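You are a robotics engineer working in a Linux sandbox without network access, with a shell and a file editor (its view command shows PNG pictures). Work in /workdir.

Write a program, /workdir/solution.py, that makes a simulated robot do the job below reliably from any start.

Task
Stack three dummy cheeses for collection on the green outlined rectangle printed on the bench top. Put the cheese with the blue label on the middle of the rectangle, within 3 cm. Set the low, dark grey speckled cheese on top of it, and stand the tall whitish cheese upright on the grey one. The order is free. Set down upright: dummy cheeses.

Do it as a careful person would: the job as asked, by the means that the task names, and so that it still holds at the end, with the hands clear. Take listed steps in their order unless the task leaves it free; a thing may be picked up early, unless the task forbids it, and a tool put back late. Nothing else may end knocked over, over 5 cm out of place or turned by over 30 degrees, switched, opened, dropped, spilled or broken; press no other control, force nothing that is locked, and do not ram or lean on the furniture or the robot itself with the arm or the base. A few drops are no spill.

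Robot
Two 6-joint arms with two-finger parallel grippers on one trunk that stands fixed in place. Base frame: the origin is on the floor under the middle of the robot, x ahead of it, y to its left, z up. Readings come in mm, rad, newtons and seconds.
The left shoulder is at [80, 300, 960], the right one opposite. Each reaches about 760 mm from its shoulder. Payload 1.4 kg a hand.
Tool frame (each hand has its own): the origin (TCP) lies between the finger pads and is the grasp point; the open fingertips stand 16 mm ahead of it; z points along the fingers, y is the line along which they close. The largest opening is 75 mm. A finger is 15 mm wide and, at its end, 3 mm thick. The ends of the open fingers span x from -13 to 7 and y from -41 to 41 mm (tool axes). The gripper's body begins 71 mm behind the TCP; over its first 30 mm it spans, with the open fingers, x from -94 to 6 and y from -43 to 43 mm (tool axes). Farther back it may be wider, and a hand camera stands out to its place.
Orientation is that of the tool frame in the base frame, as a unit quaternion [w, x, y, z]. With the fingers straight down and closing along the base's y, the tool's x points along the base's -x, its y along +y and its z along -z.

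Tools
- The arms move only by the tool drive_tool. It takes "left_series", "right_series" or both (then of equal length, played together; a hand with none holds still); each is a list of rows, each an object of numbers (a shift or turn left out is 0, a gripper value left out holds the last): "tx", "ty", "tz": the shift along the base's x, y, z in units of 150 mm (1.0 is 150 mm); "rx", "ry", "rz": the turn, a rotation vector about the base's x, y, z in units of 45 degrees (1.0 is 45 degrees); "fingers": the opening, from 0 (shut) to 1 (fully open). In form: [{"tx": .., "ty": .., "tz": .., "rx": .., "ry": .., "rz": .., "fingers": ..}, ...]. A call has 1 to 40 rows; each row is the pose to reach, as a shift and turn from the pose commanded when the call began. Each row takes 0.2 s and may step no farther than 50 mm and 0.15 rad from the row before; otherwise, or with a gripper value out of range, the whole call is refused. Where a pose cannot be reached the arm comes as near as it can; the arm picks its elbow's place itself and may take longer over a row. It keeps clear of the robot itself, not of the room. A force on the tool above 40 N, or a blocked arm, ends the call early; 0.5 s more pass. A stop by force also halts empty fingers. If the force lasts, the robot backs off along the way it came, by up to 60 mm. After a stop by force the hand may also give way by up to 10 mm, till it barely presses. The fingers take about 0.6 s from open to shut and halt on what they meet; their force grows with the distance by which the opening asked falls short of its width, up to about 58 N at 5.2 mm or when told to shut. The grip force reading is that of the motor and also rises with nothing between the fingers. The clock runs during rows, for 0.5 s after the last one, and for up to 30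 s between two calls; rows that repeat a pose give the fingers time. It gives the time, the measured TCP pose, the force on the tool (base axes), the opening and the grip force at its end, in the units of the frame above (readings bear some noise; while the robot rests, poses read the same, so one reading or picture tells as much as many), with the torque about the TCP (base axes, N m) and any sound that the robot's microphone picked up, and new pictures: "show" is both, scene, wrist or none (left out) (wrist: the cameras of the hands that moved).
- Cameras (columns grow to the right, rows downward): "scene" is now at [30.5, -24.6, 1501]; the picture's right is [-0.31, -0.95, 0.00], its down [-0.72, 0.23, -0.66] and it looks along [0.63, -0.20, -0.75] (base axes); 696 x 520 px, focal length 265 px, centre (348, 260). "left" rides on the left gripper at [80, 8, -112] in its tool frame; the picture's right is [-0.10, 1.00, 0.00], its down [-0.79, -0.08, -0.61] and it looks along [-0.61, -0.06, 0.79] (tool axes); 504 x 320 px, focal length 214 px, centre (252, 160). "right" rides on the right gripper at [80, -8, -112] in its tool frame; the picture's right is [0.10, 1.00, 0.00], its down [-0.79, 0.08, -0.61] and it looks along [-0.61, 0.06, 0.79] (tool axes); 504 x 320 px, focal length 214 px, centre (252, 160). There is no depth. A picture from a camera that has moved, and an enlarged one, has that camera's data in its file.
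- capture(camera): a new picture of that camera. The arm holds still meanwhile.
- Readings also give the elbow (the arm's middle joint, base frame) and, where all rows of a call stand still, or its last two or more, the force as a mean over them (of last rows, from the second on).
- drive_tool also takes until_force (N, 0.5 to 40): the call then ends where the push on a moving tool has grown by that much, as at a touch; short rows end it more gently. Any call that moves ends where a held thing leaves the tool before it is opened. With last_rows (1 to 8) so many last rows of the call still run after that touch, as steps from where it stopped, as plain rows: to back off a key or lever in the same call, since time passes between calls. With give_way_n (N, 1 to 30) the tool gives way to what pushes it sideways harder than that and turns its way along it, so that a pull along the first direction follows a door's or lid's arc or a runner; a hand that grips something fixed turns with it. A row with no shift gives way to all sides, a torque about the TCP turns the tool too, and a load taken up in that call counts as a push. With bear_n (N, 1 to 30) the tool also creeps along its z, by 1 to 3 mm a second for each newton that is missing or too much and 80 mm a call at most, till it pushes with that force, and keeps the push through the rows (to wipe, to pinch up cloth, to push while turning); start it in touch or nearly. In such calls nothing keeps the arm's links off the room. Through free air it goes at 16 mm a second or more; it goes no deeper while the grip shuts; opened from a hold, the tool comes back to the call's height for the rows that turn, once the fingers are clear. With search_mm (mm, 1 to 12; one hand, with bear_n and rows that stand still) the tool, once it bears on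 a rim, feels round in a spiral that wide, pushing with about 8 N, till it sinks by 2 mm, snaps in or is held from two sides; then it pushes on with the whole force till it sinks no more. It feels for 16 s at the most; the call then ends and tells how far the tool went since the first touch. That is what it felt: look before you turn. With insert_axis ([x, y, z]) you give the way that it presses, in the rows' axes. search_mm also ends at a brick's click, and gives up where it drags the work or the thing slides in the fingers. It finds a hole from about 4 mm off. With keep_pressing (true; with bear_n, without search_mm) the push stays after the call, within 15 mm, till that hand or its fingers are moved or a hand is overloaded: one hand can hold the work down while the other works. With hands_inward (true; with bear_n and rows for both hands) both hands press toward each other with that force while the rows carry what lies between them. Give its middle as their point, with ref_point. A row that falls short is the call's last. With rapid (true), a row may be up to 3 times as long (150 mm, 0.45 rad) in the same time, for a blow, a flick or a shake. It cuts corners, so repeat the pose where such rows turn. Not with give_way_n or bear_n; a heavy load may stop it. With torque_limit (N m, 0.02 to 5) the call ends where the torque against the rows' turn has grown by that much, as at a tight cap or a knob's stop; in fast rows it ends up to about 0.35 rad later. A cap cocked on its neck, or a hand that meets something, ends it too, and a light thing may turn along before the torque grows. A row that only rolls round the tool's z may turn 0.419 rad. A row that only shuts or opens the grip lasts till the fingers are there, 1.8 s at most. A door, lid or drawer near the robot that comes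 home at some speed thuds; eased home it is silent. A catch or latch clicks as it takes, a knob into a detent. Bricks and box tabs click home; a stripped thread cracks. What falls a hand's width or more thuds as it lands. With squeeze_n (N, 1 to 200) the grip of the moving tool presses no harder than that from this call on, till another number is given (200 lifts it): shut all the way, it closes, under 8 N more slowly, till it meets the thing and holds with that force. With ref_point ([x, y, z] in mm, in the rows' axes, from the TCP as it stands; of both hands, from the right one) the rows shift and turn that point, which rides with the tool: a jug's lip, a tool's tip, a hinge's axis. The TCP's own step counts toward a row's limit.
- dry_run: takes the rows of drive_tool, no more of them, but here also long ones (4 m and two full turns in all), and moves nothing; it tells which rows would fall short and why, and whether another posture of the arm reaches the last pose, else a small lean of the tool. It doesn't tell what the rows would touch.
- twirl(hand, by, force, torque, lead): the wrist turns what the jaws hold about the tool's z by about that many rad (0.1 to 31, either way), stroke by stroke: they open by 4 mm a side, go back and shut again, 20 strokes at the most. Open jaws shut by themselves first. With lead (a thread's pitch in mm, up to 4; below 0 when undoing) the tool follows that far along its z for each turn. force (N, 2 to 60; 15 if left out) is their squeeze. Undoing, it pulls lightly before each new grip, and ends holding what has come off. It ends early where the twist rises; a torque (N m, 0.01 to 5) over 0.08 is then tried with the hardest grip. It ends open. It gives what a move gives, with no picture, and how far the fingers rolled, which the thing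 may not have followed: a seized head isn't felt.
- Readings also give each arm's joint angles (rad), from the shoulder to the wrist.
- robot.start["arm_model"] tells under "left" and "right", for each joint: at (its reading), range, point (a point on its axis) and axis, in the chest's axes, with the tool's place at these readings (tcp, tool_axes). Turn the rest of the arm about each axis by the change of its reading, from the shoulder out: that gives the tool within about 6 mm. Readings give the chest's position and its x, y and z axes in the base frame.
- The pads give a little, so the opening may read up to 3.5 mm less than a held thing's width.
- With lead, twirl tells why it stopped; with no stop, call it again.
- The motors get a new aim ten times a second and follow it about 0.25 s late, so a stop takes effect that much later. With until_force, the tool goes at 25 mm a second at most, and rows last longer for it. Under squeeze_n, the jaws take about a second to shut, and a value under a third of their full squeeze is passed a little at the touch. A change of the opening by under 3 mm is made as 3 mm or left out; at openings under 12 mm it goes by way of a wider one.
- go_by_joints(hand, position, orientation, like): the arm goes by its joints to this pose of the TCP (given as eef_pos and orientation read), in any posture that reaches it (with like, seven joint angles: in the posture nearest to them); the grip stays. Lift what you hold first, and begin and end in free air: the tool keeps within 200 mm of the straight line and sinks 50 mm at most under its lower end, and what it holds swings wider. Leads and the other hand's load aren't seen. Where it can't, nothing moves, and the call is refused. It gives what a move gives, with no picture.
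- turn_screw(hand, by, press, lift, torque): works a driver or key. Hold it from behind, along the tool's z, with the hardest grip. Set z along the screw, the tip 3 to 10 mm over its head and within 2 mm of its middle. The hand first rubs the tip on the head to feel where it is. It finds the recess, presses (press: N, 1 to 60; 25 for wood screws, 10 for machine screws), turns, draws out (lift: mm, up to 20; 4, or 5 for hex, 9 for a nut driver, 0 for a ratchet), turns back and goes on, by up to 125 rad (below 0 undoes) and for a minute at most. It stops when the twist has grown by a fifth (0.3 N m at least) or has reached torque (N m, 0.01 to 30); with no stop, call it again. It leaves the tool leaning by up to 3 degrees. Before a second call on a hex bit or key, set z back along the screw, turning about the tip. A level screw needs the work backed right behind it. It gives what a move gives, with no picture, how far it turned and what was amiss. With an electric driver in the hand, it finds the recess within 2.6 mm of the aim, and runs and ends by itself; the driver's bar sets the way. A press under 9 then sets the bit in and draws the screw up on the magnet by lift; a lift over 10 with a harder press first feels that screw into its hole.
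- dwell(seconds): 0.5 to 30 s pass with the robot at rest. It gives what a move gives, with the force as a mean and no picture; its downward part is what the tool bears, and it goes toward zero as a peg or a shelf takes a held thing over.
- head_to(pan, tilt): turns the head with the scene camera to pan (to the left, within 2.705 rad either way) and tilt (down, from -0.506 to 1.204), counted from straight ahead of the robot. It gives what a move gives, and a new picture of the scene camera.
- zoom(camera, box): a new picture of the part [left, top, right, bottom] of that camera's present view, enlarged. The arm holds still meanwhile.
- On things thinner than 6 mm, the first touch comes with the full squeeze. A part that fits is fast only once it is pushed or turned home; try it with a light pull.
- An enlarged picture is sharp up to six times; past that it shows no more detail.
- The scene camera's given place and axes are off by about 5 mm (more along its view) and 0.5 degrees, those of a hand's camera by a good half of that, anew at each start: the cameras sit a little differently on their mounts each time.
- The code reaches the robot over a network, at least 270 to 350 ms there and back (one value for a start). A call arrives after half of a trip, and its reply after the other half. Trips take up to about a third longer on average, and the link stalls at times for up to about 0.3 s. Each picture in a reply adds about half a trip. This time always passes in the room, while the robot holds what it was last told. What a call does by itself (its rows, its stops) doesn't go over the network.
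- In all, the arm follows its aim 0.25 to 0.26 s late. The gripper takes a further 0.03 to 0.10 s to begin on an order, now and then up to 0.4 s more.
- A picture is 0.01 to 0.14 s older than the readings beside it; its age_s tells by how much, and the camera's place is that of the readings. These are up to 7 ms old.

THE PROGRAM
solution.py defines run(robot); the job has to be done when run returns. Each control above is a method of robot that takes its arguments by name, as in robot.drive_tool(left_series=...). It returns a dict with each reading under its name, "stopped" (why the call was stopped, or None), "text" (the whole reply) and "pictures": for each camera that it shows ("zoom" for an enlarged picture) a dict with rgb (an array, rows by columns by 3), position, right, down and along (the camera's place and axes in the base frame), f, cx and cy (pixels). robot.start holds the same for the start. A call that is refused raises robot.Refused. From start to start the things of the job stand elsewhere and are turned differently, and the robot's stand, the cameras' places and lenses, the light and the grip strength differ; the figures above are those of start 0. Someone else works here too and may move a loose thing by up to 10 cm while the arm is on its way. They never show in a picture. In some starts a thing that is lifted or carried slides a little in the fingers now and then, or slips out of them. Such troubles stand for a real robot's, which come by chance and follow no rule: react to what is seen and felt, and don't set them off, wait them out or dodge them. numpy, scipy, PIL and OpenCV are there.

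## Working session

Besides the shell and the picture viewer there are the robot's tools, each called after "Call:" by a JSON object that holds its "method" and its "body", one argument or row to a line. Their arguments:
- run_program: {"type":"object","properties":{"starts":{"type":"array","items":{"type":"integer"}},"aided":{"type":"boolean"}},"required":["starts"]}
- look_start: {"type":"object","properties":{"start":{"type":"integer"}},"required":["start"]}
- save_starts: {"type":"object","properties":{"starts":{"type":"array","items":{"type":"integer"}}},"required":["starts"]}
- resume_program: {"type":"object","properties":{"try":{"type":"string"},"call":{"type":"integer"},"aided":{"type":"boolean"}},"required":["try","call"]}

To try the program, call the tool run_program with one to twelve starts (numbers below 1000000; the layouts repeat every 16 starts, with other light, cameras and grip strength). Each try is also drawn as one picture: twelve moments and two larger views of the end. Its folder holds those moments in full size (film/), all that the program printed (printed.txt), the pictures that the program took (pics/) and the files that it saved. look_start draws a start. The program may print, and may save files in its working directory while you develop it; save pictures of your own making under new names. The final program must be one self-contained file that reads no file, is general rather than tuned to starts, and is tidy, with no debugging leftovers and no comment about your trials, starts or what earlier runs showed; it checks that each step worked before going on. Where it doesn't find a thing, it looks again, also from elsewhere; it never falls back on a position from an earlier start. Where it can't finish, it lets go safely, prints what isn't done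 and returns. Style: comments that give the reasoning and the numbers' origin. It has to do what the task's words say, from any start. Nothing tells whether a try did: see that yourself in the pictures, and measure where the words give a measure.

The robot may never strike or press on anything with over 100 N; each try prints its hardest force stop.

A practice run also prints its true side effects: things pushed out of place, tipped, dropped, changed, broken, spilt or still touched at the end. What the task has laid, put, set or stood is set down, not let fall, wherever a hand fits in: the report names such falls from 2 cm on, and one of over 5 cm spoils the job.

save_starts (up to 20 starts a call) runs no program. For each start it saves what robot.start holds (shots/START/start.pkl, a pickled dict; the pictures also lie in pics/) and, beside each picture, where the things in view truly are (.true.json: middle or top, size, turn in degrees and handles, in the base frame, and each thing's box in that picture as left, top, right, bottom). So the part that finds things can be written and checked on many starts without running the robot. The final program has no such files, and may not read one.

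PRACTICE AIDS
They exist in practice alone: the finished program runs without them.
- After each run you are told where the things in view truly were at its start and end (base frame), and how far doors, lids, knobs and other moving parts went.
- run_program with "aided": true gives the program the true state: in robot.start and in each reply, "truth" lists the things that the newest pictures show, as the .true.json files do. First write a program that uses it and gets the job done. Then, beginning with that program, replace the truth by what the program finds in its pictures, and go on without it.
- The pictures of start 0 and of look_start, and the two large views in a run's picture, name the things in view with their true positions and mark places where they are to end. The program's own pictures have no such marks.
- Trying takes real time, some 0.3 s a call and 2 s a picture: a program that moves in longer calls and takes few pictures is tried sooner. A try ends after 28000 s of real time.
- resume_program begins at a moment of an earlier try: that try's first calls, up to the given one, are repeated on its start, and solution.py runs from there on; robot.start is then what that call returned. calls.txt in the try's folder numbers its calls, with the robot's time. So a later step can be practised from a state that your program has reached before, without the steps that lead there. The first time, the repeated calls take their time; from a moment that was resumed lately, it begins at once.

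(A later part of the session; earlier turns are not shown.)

```bash
cd /workdir/dev; ls; ls ../runs | tail -30; wc -l src/*.py; cat src/e_job.py
```

```text
base0.py
clean.py
data.py
kin.py
mk.sh
mont.py
pnp.py
pnp2.py
show.py
src
sum.sh
t1.py
t10.py
t11.py
t12.py
t13.py
t14.py
t2.py
t3.py
t4.py
t5.py
t6.py
t7.py
t8.py
t9.py
v1.py
v2.py
006_start6
006_start7
006_start8
006_start9
007_start16
007_start23
008_start1
008_start14
008_start15
008_start19
008_start2
008_start25
008_start27
008_start29
008_start4
008_start5
008_start6
008_start8
009_start16
009_start17
009_start18
009_start20
009_start21
009_start22
009_start24
009_start26
009_start28
009_start30
009_start39
009_start4
  189 src/a_view.py
  232 src/b_cheese.py
  256 src/c_hand.py
  142 src/d_plan.py
  266 src/e_job.py
   94 src/x_aided.py
   61 src/x_dev.py
 1240 total


# -------------------------------------------------------------------- head

class Head:
    """The scene camera. Its first sight of the rectangle, set level, is the frame for the whole job."""

    # Pan and tilt: at the bench ahead, then, to look again, to either side and nearer.
    GAZES = ((0.0, 0.82), (0.4, 0.82), (-0.4, 0.82), (0.0, 1.05))

    def __init__(self, robot):
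        self.robot = robot
        self.gaze = self.whole = self.mark = self.mark_axes = None
        self.correction = np.eye(3), np.zeros(3)

    def look(self, points):
        return View(zoom(self.robot, "scene", self.whole, points)).correct(*self.correction)

    def overview(self):
        """The part of the view that holds the arms' reach, enlarged: the whole view misses thin lines."""
        half = 0.21 * np.array(self.whole.rgb.shape[1::-1])
        return self.look(self.whole.at + 800 * self.whole.ray(self.whole.centre + [-half, half]))

    def turn_to(self, gaze):
        """Turn the head and fix its camera by the rectangle. Tells whether the rectangle showed."""
        self.gaze, self.correction = None, (np.eye(3), np.zeros(3))
        self.whole = View(self.robot.head_to(pan=gaze[0], tilt=gaze[1])["pictures"]["scene"])
        axes, middle = search_outline(self.overview())[1:] if self.mark is None else (self.mark_axes, self.mark)
        close = self.look(around(middle + OUTLINE @ axes.T, 15))
        share, axes, middle = fit_outline(close, green_ink(close, close.scale(middle)), axes, middle)
        # Parts of three sides at least, lying level within 4 degrees.
        if share < 0.55 or axes[2, 2] < np.cos(np.radians(4)):
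            return False
        if self.mark is None:
            self.mark, self.mark_axes = middle, turn(np.arctan2(axes[1, 0], axes[0, 0]) * UP)
        self.gaze, self.correction = gaze, (self.mark_axes @ axes.T, middle, self.mark - middle)
        self.whole.correct(*self.correction)
        return True

    def cheeses(self):
        """The three cheeses by kind, or None: each wrinkled patch gets a close look, the nearest first."""
        patches = wrinkled_patches(self.overview(), self.mark + 0.7 * OUTLINE @ self.mark_axes.T)
        piles = []
        for patch in sorted(patches, key=lambda patch: np.linalg.norm(patch.mean(0) - self.mark))[:8]:
            # The cheeses lie between the bench and the camera, so their own size is margin enough.
            view = self.look(around(patch, 45))
            piles += [pile for behind in patch for kinds in PILES if (pile := fit_pile(view, kinds, behind))]
            found = choose_piles(piles, view.at)
            if found:
                return found
        return None


# --------------------------------------------------------------------- job

SQUEEZE = 20.0     # newtons: many times a dummy's weight, a third of the full grip
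CLOSE_LOOK = 45.0  # this far back the fingertips are still clear of the cheese, were it 14 mm aside
ON_MARK = 20.0     # the task allows 30 mm; the rest is for the camera's error
ON_CHEESE = 10.0   # a third of a cheese's radius, so that the stack stands firm
ELBOW_ROOM = 95.0  # between two cheeses' middles, for a finger to pass between them
MOST_MOVES = 14    # three do when all goes well


class Job:
    """Looks, makes the one move that is due, and looks again, till the stack is seen to stand."""

    def __init__(self, robot):
        self.robot = robot
        self.head = Head(robot)
        self.hands = [Hand(robot, "right"), Hand(robot, "left")]
        self.cheeses = {}
        self.bench = None
        self.footing = []  # places known to be bench top

    def do(self):
        if not any(self.head.turn_to(gaze) for gaze in Head.GAZES):
            raise Trouble("the green rectangle was not found")
        self.bench = self.head.mark[2]
        self.footing += list(self.head.mark + OUTLINE @ self.head.mark_axes.T)
        for hand in self.hands:
            self.prepare(hand)
        for _ in range(MOST_MOVES):
            self.survey()
            if not self.misplaced():
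                return
            self.transfer(*self.next_move())
        self.survey()
        if self.misplaced():
            raise Trouble("too many moves went wrong")

    def park(self, hand, height=170.0):
        """Go to where the hand is clear of the cheeses, the other arm and the head's view."""
        lean = np.radians(45 + 0.15 * (height - 170))
        hand.trim = np.zeros(3)
        hand.move(route(hand.pose(), np.r_[hand.foot + [400, 0, self.bench + height], 0, lean], self.cheeses.values()))

    def prepare(self, hand):
        """Bring a hand up from before the bench, and calibrate it over the rectangle."""
        hand.move(shifted(hand.pose(), max(self.bench + 60 - hand.tcp()[2], 0) * UP))
        hand.note_fingers()
        self.park(hand)
        hand.note_fingers()
        azimuth = hand.bearing(self.head.mark)
        # From these distances and heights the rectangle lies between the fingers and the picture's edge.
        for back, height, lean in ((170, 175, 33), (140, 200, 28), (210, 220, 36)):
            pose = np.r_[self.head.mark - back * heading(azimuth) + height * UP, azimuth, np.radians(lean)]
            nearer = pose + np.arange(40)[:, None] * np.r_[-5 * heading(azimuth) - 2 * UP, 0, 0.008]
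            hand.move(nearer[np.argmax(hand.reach_left(nearer) > 10)])
            if hand.calibrate(self.head.mark_axes, self.head.mark):
                break
        self.park(hand)

    def survey(self):
        """Find the three cheeses; if need be with the hands lifted out of the view, and the head turned."""
        found = self.head.cheeses()
        if not found:
            for hand in self.hands:
                self.park(hand, 280)
            found = next(filter(None, (self.head.turn_to(gaze) and self.head.cheeses() for gaze in Head.GAZES)), None)
        if not found:
            self.cheeses = {}
            raise Trouble("the three cheeses could not all be found standing")
        self.cheeses = found
        self.footing += [cheese.middle for cheese in found.values() if cheese.base < self.bench + 5]

    def goal(self, kind):
        """Where a cheese's middle belongs, as the one under it stands now."""
        if kind is BLUE:
            return self.head.mark + kind.height / 2 * UP
        under = self.cheeses[STACK[STACK.index(kind) - 1]]
        return np.r_[under.middle[:2], under.top + kind.height / 2]

    def misplaced(self):
        """The kinds still to be stacked, from the bottom up."""
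        for storey, kind in enumerate(STACK):
            allowed = ON_MARK if kind is BLUE else ON_CHEESE
            if kind not in self.cheeses or np.linalg.norm(self.cheeses[kind].middle - self.goal(kind)) > allowed:
                return STACK[storey:]
        return ()

    def others(self, cheese):
        return [other for other in self.cheeses.values() if other.kind is not cheese.kind]

    def free_spots(self, cheese):
        """Places for a cheese's middle, well inside what is known to be bench, that are in nothing's way."""
        known = cv2.convexHull(np.float32(self.footing)[:, :2].copy())
        spots = self.head.mark + grid(*[np.arange(-400, 401, 20)] * 2, [cheese.kind.height / 2]) @ self.head.mark_axes.T
        free = np.array([cv2.pointPolygonTest(known, spot[:2].tolist(), True) > 12 for spot in spots])
        for other in self.others(cheese):
            free &= other.distance(spots) > ELBOW_ROOM
        if cheese.kind is not BLUE:
            free &= np.linalg.norm((spots - self.head.mark)[:, :2], axis=1) > ELBOW_ROOM
        return spots[free & (cheese.distance(spots) > 30)]

    def next_move(self):
        """(cheese, hand, pick pose, place pose): the next cheese to its place, or what hinders that aside."""
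        hands = [hand for hand in self.hands if hand.calibrated]
        if not hands:
            raise Trouble("neither hand's camera found the rectangle")
        due, *later = (self.cheeses[kind] for kind in self.misplaced())
        goal = self.goal(due.kind)
        hindered = any(other.stands_on(due) or other.distance(goal) < ELBOW_ROOM - 15 for other in later)
        later.sort(key=lambda other: min(other.distance(goal), other.distance(due.middle)))
        for cheese in later if hindered else [due] + later:
            spots = self.free_spots(cheese)
            goals = goal[None] if cheese is due else spots
            if len(goals) and not any(other.stands_on(cheese) for other in later):
                plan = plan_move(hands, cheese, goals, spots, self.others(cheese), self.bench)
                if plan:
                    return cheese, *plan
        raise Trouble(f"no hand can bring the {due.kind.name} cheese to its place")

    def transfer(self, cheese, hand, pick, place):
        """One move. Whatever happens, it ends with the cheese out of the hand and the hand parked."""
        others = self.others(cheese)
        try:
            depth = self.grasp(hand, cheese, pick, others)
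            try:
                self.carry(hand, cheese.kind, depth, place, others)
                self.set_down(hand, cheese.kind, place, others)
            except Trouble:
                # A cheese that is still held goes back to where it came from.
                if hand.holds(cheese.kind):
                    self.carry(hand, cheese.kind, depth, pick, others)
                    self.set_down(hand, cheese.kind, pick, others)
                raise
        except Trouble as trouble:
            print(f"Looking again, because {trouble}.")
        self.withdraw(hand)

    def withdraw(self, hand):
        """Let go and leave along the fingers, so that they brush nothing."""
        if hand.opening() < 70:
            hand.fingers(1.0)
        hand.move(backed_off(hand.aimed_pose(), LOOK_BACK), 15)
        self.park(hand)

    def grasp(self, hand, cheese, pick, others):
        """Come down on a cheese, steering by the hand's camera, and grip it. Gives its depth under the TCP."""
        kind, base = cheese.kind, cheese.base
        hand.move(route(hand.pose(), backed_off(pick, LOOK_BACK), others + [cheese]))
        # The hand's own error is under 12 mm, and changes little on the way down; more means that the cheese has moved.
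        for back, allowed in ((LOOK_BACK, 18), (CLOSE_LOOK, 10)):
            if back < LOOK_BACK:
                hand.creep([backed_off(pick, (LOOK_BACK + back) / 2), backed_off(pick, back)])
            seen, = hand.sight([cheese], others)
            shift = hand.weighed(seen.middle - cheese.middle, cheese.middle)
            if seen.match < GOOD_MATCH or np.linalg.norm(shift) > allowed:
                raise Trouble(f"the {kind.name} cheese is not where it was")
            cheese, pick = cheese.moved(shift), shifted(pick, shift)
        # The open jaws have 6 mm to spare on either side.
        hand.settle(backed_off(pick, 28), (6, 2, 6))
        miss = hand.creep([backed_off(pick, 12), pick])
        if np.linalg.norm(miss) > 4 and np.linalg.norm(hand.creep(pick)) > 5:
            raise Trouble(f"the fingers did not get down beside the {kind.name} cheese")
        hand.fingers(0.0, squeeze_n=SQUEEZE)
        if not hand.holds(kind):
            raise Trouble(f"the fingers did not close on the {kind.name} cheese")
        return hand.tcp()[2] - base

    def carry(self, hand, kind, depth, goal, others):
        """Bring the held cheese to just over a pose. The hand goes on only once it has truly risen."""
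        hand.trim[2] = max(hand.trim[2], 0.0)
        slid = 0.0
        for leg in carry_legs(hand.aimed_pose(), goal, others, self.bench, (kind.radius, depth)):
            hand.rise(shifted(leg[0], slid * UP))
            if leg[0, 2] - depth > self.bench + GREY.height:
                # Before passing over another cheese, see whether this one has slid down in the fingers.
                expected = hand.as_gripped(kind)
                seen, = hand.sight([expected], others)
                slid = np.clip(expected.base - seen.base, 0, 20) if seen.match > GOOD_MATCH else 10.0
                if slid > 4:
                    hand.rise(shifted(leg[0], slid * UP))
            hand.move(shifted(leg[-1], slid * UP), 20)
            if not hand.holds(kind):
                raise Trouble(f"the {kind.name} cheese slipped")

    def set_down(self, hand, kind, place, others):
        """Line the held cheese up with its place by the hand's camera, and lower it till it is borne."""
        spot = place[:3] - kind.grip * UP
        under = [other for other in others if other.distance(spot) < 5 and abs(other.top - spot[2]) < 5]
        held = hand.as_gripped(kind)
        for gap in (9.0, 4.0):
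            # Seen in one picture, the two cheeses share the hand's error, which so drops out.
            seen, *below = hand.sight([held] + under, [])
            if seen.match > GOOD_MATCH:
                held = held.moved(hand.weighed(seen.middle - held.middle, held.middle))
            for lower in below:
                shift = hand.weighed(lower.middle - under[0].middle, lower.middle)
                if lower.match < GOOD_MATCH or np.linalg.norm(shift) > 18:
                    raise Trouble(f"the {lower.kind.name} cheese is not where it was")
                under, spot = [under[0].moved(shift)], spot + shift
            before = hand.tcp()
            place = np.r_[before + spot - np.r_[held.middle[:2], held.base], place[3:]]
            hand.settle(shifted(place, gap * UP), (3, 2, 5))
            held = held.moved(hand.tcp() - before)
        hand.touch_down(place)


def run(robot):
    job = Job(robot)
    try:
        job.do()
    except (Trouble, robot.Refused) as trouble:
        print(f"Not done, because {trouble}. Not seen in place: the "
              + ", the ".join(kind.name for kind in job.misplaced()) + " cheese.")
```

```bash
cd /workdir/dev; cat src/d_plan.py src/c_hand.py
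```

```text
# ---------------------------------------------------------------- planning

def hand_balls():
    """The open hand as balls (x, y, z, radius; tool axes), from the robot's description.

    The camera is a 24 mm cube behind its lens, on a stalk. When the hand leans it hangs
    underneath, 136 mm behind the TCP, and is what limits the lean near the bench.
    """
    def chain(first, last, count):
        return np.linspace(first, last, count)

    half = np.r_[chain((3, 40, 12, 4), (0, 44, -20, 7), 5), chain((-2, 47, -35, 10), (-6, 51, -69, 13), 3),
                 chain((-10, 40, 8, 4), (-80, 51, -69, 13), 6), chain((-10, 15, -86, 18), (-10, 45, -86, 18), 2),
                 [(85, 8, -118, 15)]]
    middle = np.r_[chain((70, 0, -121, 13), (0, 0, -121, 13), 5), chain((-43, 0, -110, 38), (-43, 0, -190, 38), 3)]
    return np.r_[half, half * [1, -1, 1, 1], middle]


HAND_BALLS = hand_balls()
CAMERA_BALL = HAND_BALLS[HAND_BALLS[:, 0].argmax()]
LEANS = np.radians(np.arange(34, 62, 2))
SWINGS = np.radians(np.arange(-50, 51, 10))  # of the fingers, off the line from the arm's foot
SPARE_REACH = 6.0    # room for the trims and for what the hand camera corrects
LOOK_BACK = 100.0    # from this far back along the fingers the hand camera sees a cheese whole
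DETOUR_COST = 35.0   # a second move is worth about this many millimetres of missing room
CARRY_GAP = 16.0     # under a carried cheese: enough for the hand's error, and harmless if it slips
RISING_LAG = 12.0    # a rising arm has to be aimed this much higher than it is to get


def balls_at(poses):
    return poses[..., None, :3] + HAND_BALLS[:, :3] @ np.swapaxes(attitude(poses), -1, -2)


def hand_room(poses, others):
    """The least gap, at each pose, between the hand and some cheeses."""
    balls = balls_at(poses)
    room = np.full(poses.shape[:-1], np.inf)
    for other in others:
        beside = np.linalg.norm(balls[..., :2] - other.middle[:2], axis=-1) - other.spread
        above = balls[..., 2] - other.top
        room = np.minimum(room, (np.hypot(np.maximum(beside, 0), np.maximum(above, 0)) - HAND_BALLS[:, 3]).min(-1))
    return room


def camera_room(poses, bench):
    return poses[..., 2] + attitude(poses)[..., 2, :] @ CAMERA_BALL[:3] - CAMERA_BALL[3] - bench


def clear_heights(path, others, margin, load=None):
    """How high the TCP has to be along a path, to pass over the cheeses that come within a margin.

    load is the held cheese's (radius, depth under the TCP).
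    """
    balls = balls_at(path)
    depths = path[:, None, 2] - balls[..., 2] + HAND_BALLS[:, 3]
    heights = np.zeros(len(path))
    for other in others:
        near = other.distance(balls) < other.spread + HAND_BALLS[:, 3] + margin
        heights = np.maximum(heights, (near * (other.top + depths + CARRY_GAP)).max(1))
        if load:
            near = other.distance(path[:, :3]) < other.spread + load[0] + margin
            heights = np.maximum(heights, near * (other.top + load[1] + CARRY_GAP))
    return heights


def straight(start, goal, step):
    """Poses at most a step apart; turning counts at the camera's distance from the TCP."""
    length = max(np.linalg.norm((goal - start)[:3]), 140 * np.abs(goal - start)[3:].max())
    return np.linspace(start, goal, int(length / step) + 2)


def route(start, goal, others):
    """A straight way for the empty hand, raised wherever it passes near a cheese."""
    path = straight(start, goal, 25)
    # 55 mm to the side covers one step of the path and the corner that the trailing arm cuts.
    path[:, 2] = np.maximum(path[:, 2], clear_heights(path, others, 55) + RISING_LAG)
    return np.vstack([path, goal])


def carry_legs(start, goal, others, bench, load):
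    """The way for a held cheese as level legs, which the hand joins by rising or sinking on the spot.

    The cheese stays just over the bench, except where it or the hand has to pass over another.
    """
    path = straight(start, goal, 5)
    lowest = bench + load[1] + CARRY_GAP
    # Rise three steps early, as a rising hand wanders by some millimetres; never dip between two rises.
    need = ndimage.maximum_filter1d(clear_heights(path, others, 12, load), 7)
    need = np.minimum(np.maximum.accumulate(need), np.maximum.accumulate(need[::-1])[::-1])
    # Three heights do: over the bench, over a cheese, and a little raised for the camera's sake.
    high = ndimage.binary_dilation(need > lowest + 20, iterations=2)
    path[:, 2] = np.select([high, need > lowest], [need.max(), need[~high].max(initial=lowest)], lowest)
    return np.split(path, np.flatnonzero(np.diff(path[:, 2])) + 1)


def pose_cost(hand, poses, others, bench):
    """How awkward it is to come down along the fingers to each pose and rise from it; inf if it can't be."""
    stations = [shifted(poses, (CARRY_GAP + RISING_LAG) * UP)] + [backed_off(poses, by) for by in (0, 40, LOOK_BACK)]
    reach = np.min([hand.reach_left(station) for station in stations], 0)
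    room = np.min([hand_room(station, others) for station in stations], 0)
    under = camera_room(poses, bench)
    cost = np.maximum(22 - reach, 0) + 2 * np.maximum(22 - room, 0) + 1.5 * np.maximum(24 - under, 0)
    return np.where((reach > SPARE_REACH) & (room > 3) & (under > 9), cost, np.inf)


def grip_costs(hand, kind, middles, others, bench):
    """For a cheese at each of some places, and for each lean: the best pose of the hand, and its cost."""
    poses = np.zeros((len(middles), len(LEANS), len(SWINGS), 5))
    poses[..., :3] = (middles + (kind.grip - kind.height / 2) * UP)[:, None, None]
    poses[..., 3] = hand.bearing(middles.T)[:, None, None] + SWINGS
    poses[..., 4] = LEANS[:, None]
    costs = pose_cost(hand, poses.reshape(-1, 5), others, bench).reshape(poses.shape[:3]) + 15 * np.abs(SWINGS)
    return costs.min(2), np.take_along_axis(poses, costs.argmin(2)[..., None, None], 2)[:, :, 0]


def plan_move(hands, cheese, goals, spots, others, bench):
    """The next (hand, pick pose, place pose) that brings a cheese to one of some goals, or None.

    The lean is the same at both ends of a move, so that the cheese stays level. Where no hand can
    do both ends well with one lean, the cheese goes by way of a free spot on the bench.
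    """
    kind = cheese.kind
    middles = np.vstack([cheese.middle, goals, spots])
    ends = [grip_costs(hand, kind, middles, others, bench) for hand in hands]
    costs = np.array([cost for cost, _ in ends])
    onward = (costs + costs[:, 1:1 + len(goals)].min(1, keepdims=True)).min((0, 2)) + DETOUR_COST
    onward[0], onward[1:1 + len(goals)] = np.inf, 0
    total = costs[:, :1] + costs + (onward + 0.02 * np.linalg.norm(middles - cheese.middle, axis=1))[:, None]
    plan, least = None, np.inf
    for index in np.argsort(total, axis=None)[:200]:
        if total.flat[index] >= least:
            break
        which, target, lean = np.unravel_index(index, total.shape)
        pick, place = ends[which][1][[0, target], lean]
        way = np.vstack(carry_legs(pick, place, others, bench, (cheese.spread, kind.grip)))
        # Of ways that are otherwise alike, take the lowest; height that the goal itself asks for counts less.
        lifts = way[:, 2, None] - CARRY_GAP - [bench + kind.grip, place[2]]
        cost = total.flat[index] + np.maximum(lifts, 0).mean(0) @ [0.1, 0.4]
        if cost < least and hands[which].reach_left(shifted(way, RISING_LAG * UP)).min() > SPARE_REACH / 2:
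            plan, least = (hands[which], pick, place), cost
    return plan

# ------------------------------------------------------------------- hands
# A pose is [x, y, z, azimuth, lean]: the fingers close along a level line and point toward the
# azimuth, leaning up from straight down. Straight down, the arms would not reach the cheeses.

def attitude(poses):
    """The tool's axes, as columns, at a pose (or several)."""
    return turn(poses[..., 3:4] * UP) @ turn((np.pi - poses[..., 4:5]) * [0, 1, 0])


def pose_of(place, axes):
    _, across, along = axes.T
    azimuth = np.arctan2(-across[0], across[1])
    return np.r_[place, azimuth, np.arctan2(along @ heading(azimuth), -along[2])]


def shifted(poses, by):
    moved = np.array(poses, float)
    moved[..., :3] += by
    return moved


def backed_off(poses, distance):
    """A pose drawn back along the fingers."""
    return shifted(poses, -distance * attitude(poses)[..., 2])


# The edge of an open finger as its camera sees it, up the inside, over the tip and down the
# outside (tool axes; traced from hand pictures).
FINGER_EDGE = np.array([(-33.5, 38.5, -20), (-19.5, 37.8, -3), (-5.5, 37.5, 13), (6, 37.8, 16), (6.5, 39.7, 16),
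                        (7.5, 42.5, -2), (7.5, 46.4, -17.6), (7.5, 53, -32), (7.5, 59.8, -49)])


def finger_offset(views):
    """How far the dark, open fingers seem from their true place, in views given in tool axes."""
    legs = np.diff(FINGER_EDGE, axis=0)
    points = (FINGER_EDGE[:-1] + np.linspace(0.1, 0.9, 4)[:, None, None] * legs).reshape(-1, 3)
    ways = np.tile(unit(legs), (4, 1))
    points, ways = np.r_[points, points * [1, -1, 1]], np.r_[ways, ways * [-1, 1, -1]]

    def contrast(view, offsets):
        out = 1.2 * unit(view.pixel(points + ways) - view.pixel(points))[:, ::-1] * [1, -1]
        light = np.log(blur(view.rgb.max(-1), 0.7) + 20)
        pixels = view.pixel(points + offsets[:, None])
        return np.tanh(2 * (sample(light, pixels + out) - sample(light, pixels - out))).sum(1)

    best = np.zeros(3)
    for steps in (np.arange(-11, 12), np.arange(-1, 1.1, 0.25)):
        offsets = best + grid(steps, steps, steps)
        best = offsets[sum(contrast(view, offsets) for view in views).argmax()]
    return best


class Trouble(Exception):
    """A step did not work."""


class Hand:
    """One arm, driven in the frame in which the head camera sees the bench."""

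    def __init__(self, robot, side):
        self.robot, self.side = robot, side
        self.foot = np.array([*robot.start["arm_model"][side]["point"][0][:2], 0.0])
        self.shoulder_z = robot.start["chest position"][2]
        self.reply = robot.start
        # What calibration finds: the true tool is the read one turned by twist (tool axes) and
        # moved by drift (base axes); the true camera is the given one moved by mount (tool axes).
        self.twist, self.drift, self.mount = np.eye(3), np.zeros(3), np.zeros(3)
        self.calibrated, self.finger_views = False, []
        # Rows count from the commanded pose, which the soft joints trail by some millimetres.
        self.aim = self.read()
        self.trim = np.zeros(3)

    def read(self):
        w, x, y, z = self.reply[self.side + "_orientation"]
        return np.array(self.reply[self.side + "_eef_pos"], float), Rotation.from_quat([x, y, z, w]).as_matrix()

    def opening(self):
        return self.reply[self.side + "_opening"]

    def tcp(self):
        return self.read()[0] + self.drift

    def axes(self):
        return self.read()[1] @ self.twist

    def pose(self):
        return pose_of(self.tcp(), self.axes())

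    def aimed_pose(self):
        """The pose that, if asked for, leaves the command as it is."""
        return pose_of(self.aim[0] + self.drift - self.trim, self.aim[1] @ self.twist)

    def holds(self, kind):
        """Whether the opening fits a cheese: it reads 1 to 4 mm under the width, less if gripped off the middle."""
        return -12 < self.opening() - 2 * kind.radius < 4

    def as_gripped(self, kind):
        """The held cheese, if it hasn't shifted in the fingers."""
        return Cheese(kind, self.tcp() + (kind.height / 2 - kind.grip) * UP)

    def bearing(self, point):
        return np.arctan2(point[1] - self.foot[1], point[0] - self.foot[0])

    def reach_left(self, poses):
        """Millimetres to spare at each pose, before the arm is straight or a wrist joint at its end.

        From robot.start["arm_model"]: the TCP lies at (43.2, 0, 166.5) from where the last two axes
        cross, that point 74 mm from the wrist's pitch axis, the shoulder 20 mm out from the foot;
        upper arm and forearm are 264 and 252.2 mm long, the forearm cranked by 0.24 rad.
        """
        tool = attitude(poses) @ self.twist.T
        cross = poses[..., :3] - self.drift - tool @ [43.2, 0, 166.5] - self.foot - self.shoulder_z * UP
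        out = unit(cross * [1, 1, 0])
        side = np.cross(UP, out)
        swing = (tool[..., 2] * side).sum(-1)
        link = unit(tool[..., 2] - swing[..., None] * side)
        hinge = np.cross(side, link)
        roll = np.arctan2((hinge * tool[..., 1]).sum(-1), (hinge * tool[..., 0]).sum(-1))
        wrist = cross - 74 * link - 20 * out
        stretch = np.linalg.norm(wrist, axis=-1)
        forearm = (np.arctan2((wrist * out).sum(-1), wrist[..., 2]) + 0.24
                   + np.arccos(np.clip((stretch ** 2 + 252.2 ** 2 - 264 ** 2) / (2 * 252.2 * stretch), -1, 1)))
        pitch = np.pi - np.arctan2((link * out).sum(-1), -link[..., 2]) - forearm
        joints = np.min([1.536 - np.abs(pitch), 1.2 - np.abs(np.arcsin(swing)), 2.059 - np.abs(roll)], 0)
        return np.minimum(516 - stretch, 150 * joints)

    def drive(self, rows, **options):
        self.reply = self.robot.drive_tool(**{self.side + "_series": rows}, **options)
        # After a stop, or a row out of reach, the robot counts from the measured pose instead.
        stopped = self.reply["stopped"] or ("out of reach" if "commanded pose is now" in self.reply["text"] else None)
        if stopped:
            self.aim, self.trim = self.read(), np.zeros(3)
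        return stopped

    def follow(self, path, step=40.0, **options):
        """Go through poses by straight legs, at most step mm a row. Tells why it stopped early, if so."""
        path = np.atleast_2d(path)
        place, axes = self.aim
        aims = []
        for goal, goal_axes in zip(path[:, :3] - self.drift + self.trim, attitude(path) @ self.twist.T):
            rotation = Rotation.from_matrix(goal_axes @ axes.T).as_rotvec()
            count = int(max(np.linalg.norm(goal - place) / step, np.linalg.norm(rotation) / 0.13)) + 1
            aims += [(place + part * (goal - place), turn(part * rotation) @ axes)
                     for part in np.arange(1, count + 1) / count]
            place, axes = goal, goal_axes
        for first in range(0, len(aims), 38):
            chunk = aims[first:first + 38]
            rows = [np.r_[(place - self.aim[0]) / 150,
                          Rotation.from_matrix(axes @ self.aim[1].T).as_rotvec(degrees=True) / 45]
                    for place, axes in [self.aim] + chunk + chunk[-1:]]
            # The soft arm swings once in about three rows, and friction would hold it where it has
            # overshot to. A mean over three rows starts and stops it without a swing.
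            rows = ndimage.uniform_filter1d(np.array(rows), 3, axis=0, mode="nearest")
            stopped = self.drive([dict(zip(("tx", "ty", "tz", "rx", "ry", "rz"), row.tolist())) for row in rows],
                                 **options)
            if stopped:
                return stopped
            self.aim = chunk[-1]
        return None

    def move(self, path, step=40.0):
        """Go through free air, and make sure of having got there."""
        stopped = self.follow(path, step)
        miss = np.linalg.norm(self.tcp() - np.atleast_2d(path)[-1, :3])
        if stopped or miss > 20:
            raise Trouble(f"the {self.side} hand ended {miss:.0f} mm from its goal ({stopped or 'no stop'})")

    def creep(self, path):
        """Go through poses a call at a time, aiming each past its goal by what friction left of the last."""
        for pose in np.atleast_2d(path):
            self.move(pose, 15)
            miss = pose[:3] - self.tcp()
            # With a load, a rising arm trails by up to 20 mm.
            self.trim = np.clip(self.trim + 0.8 * miss, -12, [12, 12, 24])
        return miss @ turn(pose[3] * UP)

    def settle(self, pose, within):
        """Creep to a pose, till it is within so many mm (ahead, aside, up). Gives what is still missing."""
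        for _ in range(4):
            miss = self.creep(pose)
            if np.all(np.abs(miss) < within):
                break
        return miss

    def rise(self, pose):
        if self.settle(pose, (8, 8, 4))[2] > 7:
            raise Trouble(f"the {self.side} hand did not rise far enough")

    def touch_down(self, pose):
        """Lower a held thing at a pose till it is borne, then take the push off it.

        Friction swamps the force reading, so the touch shows by the hand no longer following. The arm
        is soft, about 0.35 N a millimetre: each step past the touch adds about 1 N.
        """
        stalls = 0
        for _ in range(16):
            before = self.tcp()[2]
            if self.follow(shifted(self.aimed_pose(), -2.5 * UP)):
                return
            stalls = stalls + 1 if before - self.tcp()[2] < 1.2 else 0
            # Friction stalls a step too, so a touch that comes early has to last.
            gap = self.tcp()[2] - pose[2]
            if stalls >= (1 if gap < 4 else 2 if gap < 8 else 8):
                self.follow(shifted(self.aimed_pose(), 2 * stalls * UP))
                return
        raise Trouble(f"the {self.side} hand found nothing to set its cheese on")

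    def fingers(self, opening, **options):
        self.drive([{"fingers": opening}], **options)

    def note_fingers(self):
        """Keep a picture of the open fingers; several, with different backgrounds, show their whole edge."""
        place, axes = self.read()
        picture = self.robot.capture(camera=self.side)["pictures"][self.side]
        self.finger_views.append(View(picture).correct(axes.T, place, -place))

    def look(self, points):
        """An enlarged picture of some points by this hand's camera, with the camera put where it truly is."""
        place, axes = self.read()
        in_tool = (points - self.tcp()) @ self.axes() - self.mount
        view = View(zoom(self.robot, self.side, self.finger_views[-1], in_tool))
        view.at = view.at + axes @ self.mount
        return view.correct(axes @ self.twist @ axes.T, place, self.drift)

    def sight(self, cheeses, others):
        """Where some cheeses seem to be from this hand, each within about 20 mm of where it is expected."""
        view = self.look(around(np.vstack([cheese.skin for cheese in cheeses]), 17))
        starts = grid((-9, 0, 9), (-9, 0, 9)) @ view.axes[:2]
        found = []
        for cheese in cheeses:
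            rest = found + cheeses[len(found) + 1:] + others
            found.append(max((fit_cheese(view, cheese.moved(start), rest) for start in starts),
                             key=lambda seen: seen.match))
        return found

    def weighed(self, shift, point):
        """A shift seen at a point, less a third of it along the sight, where a size gives it only to 2 or 3 mm."""
        sight = unit(point - self.tcp() - self.axes() @ self.finger_views[-1].at)
        return shift - sight * (sight @ shift) / 3

    def calibrate(self, mark_axes, mark):
        """With the rectangle in sight: fix the camera by the fingers, then the hand by the rectangle."""
        self.twist, self.drift = np.eye(3), np.zeros(3)
        self.note_fingers()
        self.mount = -finger_offset(self.finger_views)
        place, axes = self.read()
        close = self.look(around(mark + OUTLINE @ mark_axes.T, 30))
        share, seen_axes, seen = sight_outline(close, mark_axes, mark, place)
        error = mark_axes @ seen_axes.T
        drift = mark + error @ (place - seen) - place
        # Parts of three sides at least, and errors within twice what the arms are said to have.
        if share > 0.55 and np.linalg.norm(drift) < 35 and Rotation.from_matrix(error).magnitude() < np.radians(12):
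            self.twist, self.drift, self.calibrated = axes.T @ error @ axes, drift, True
        return self.calibrated
```

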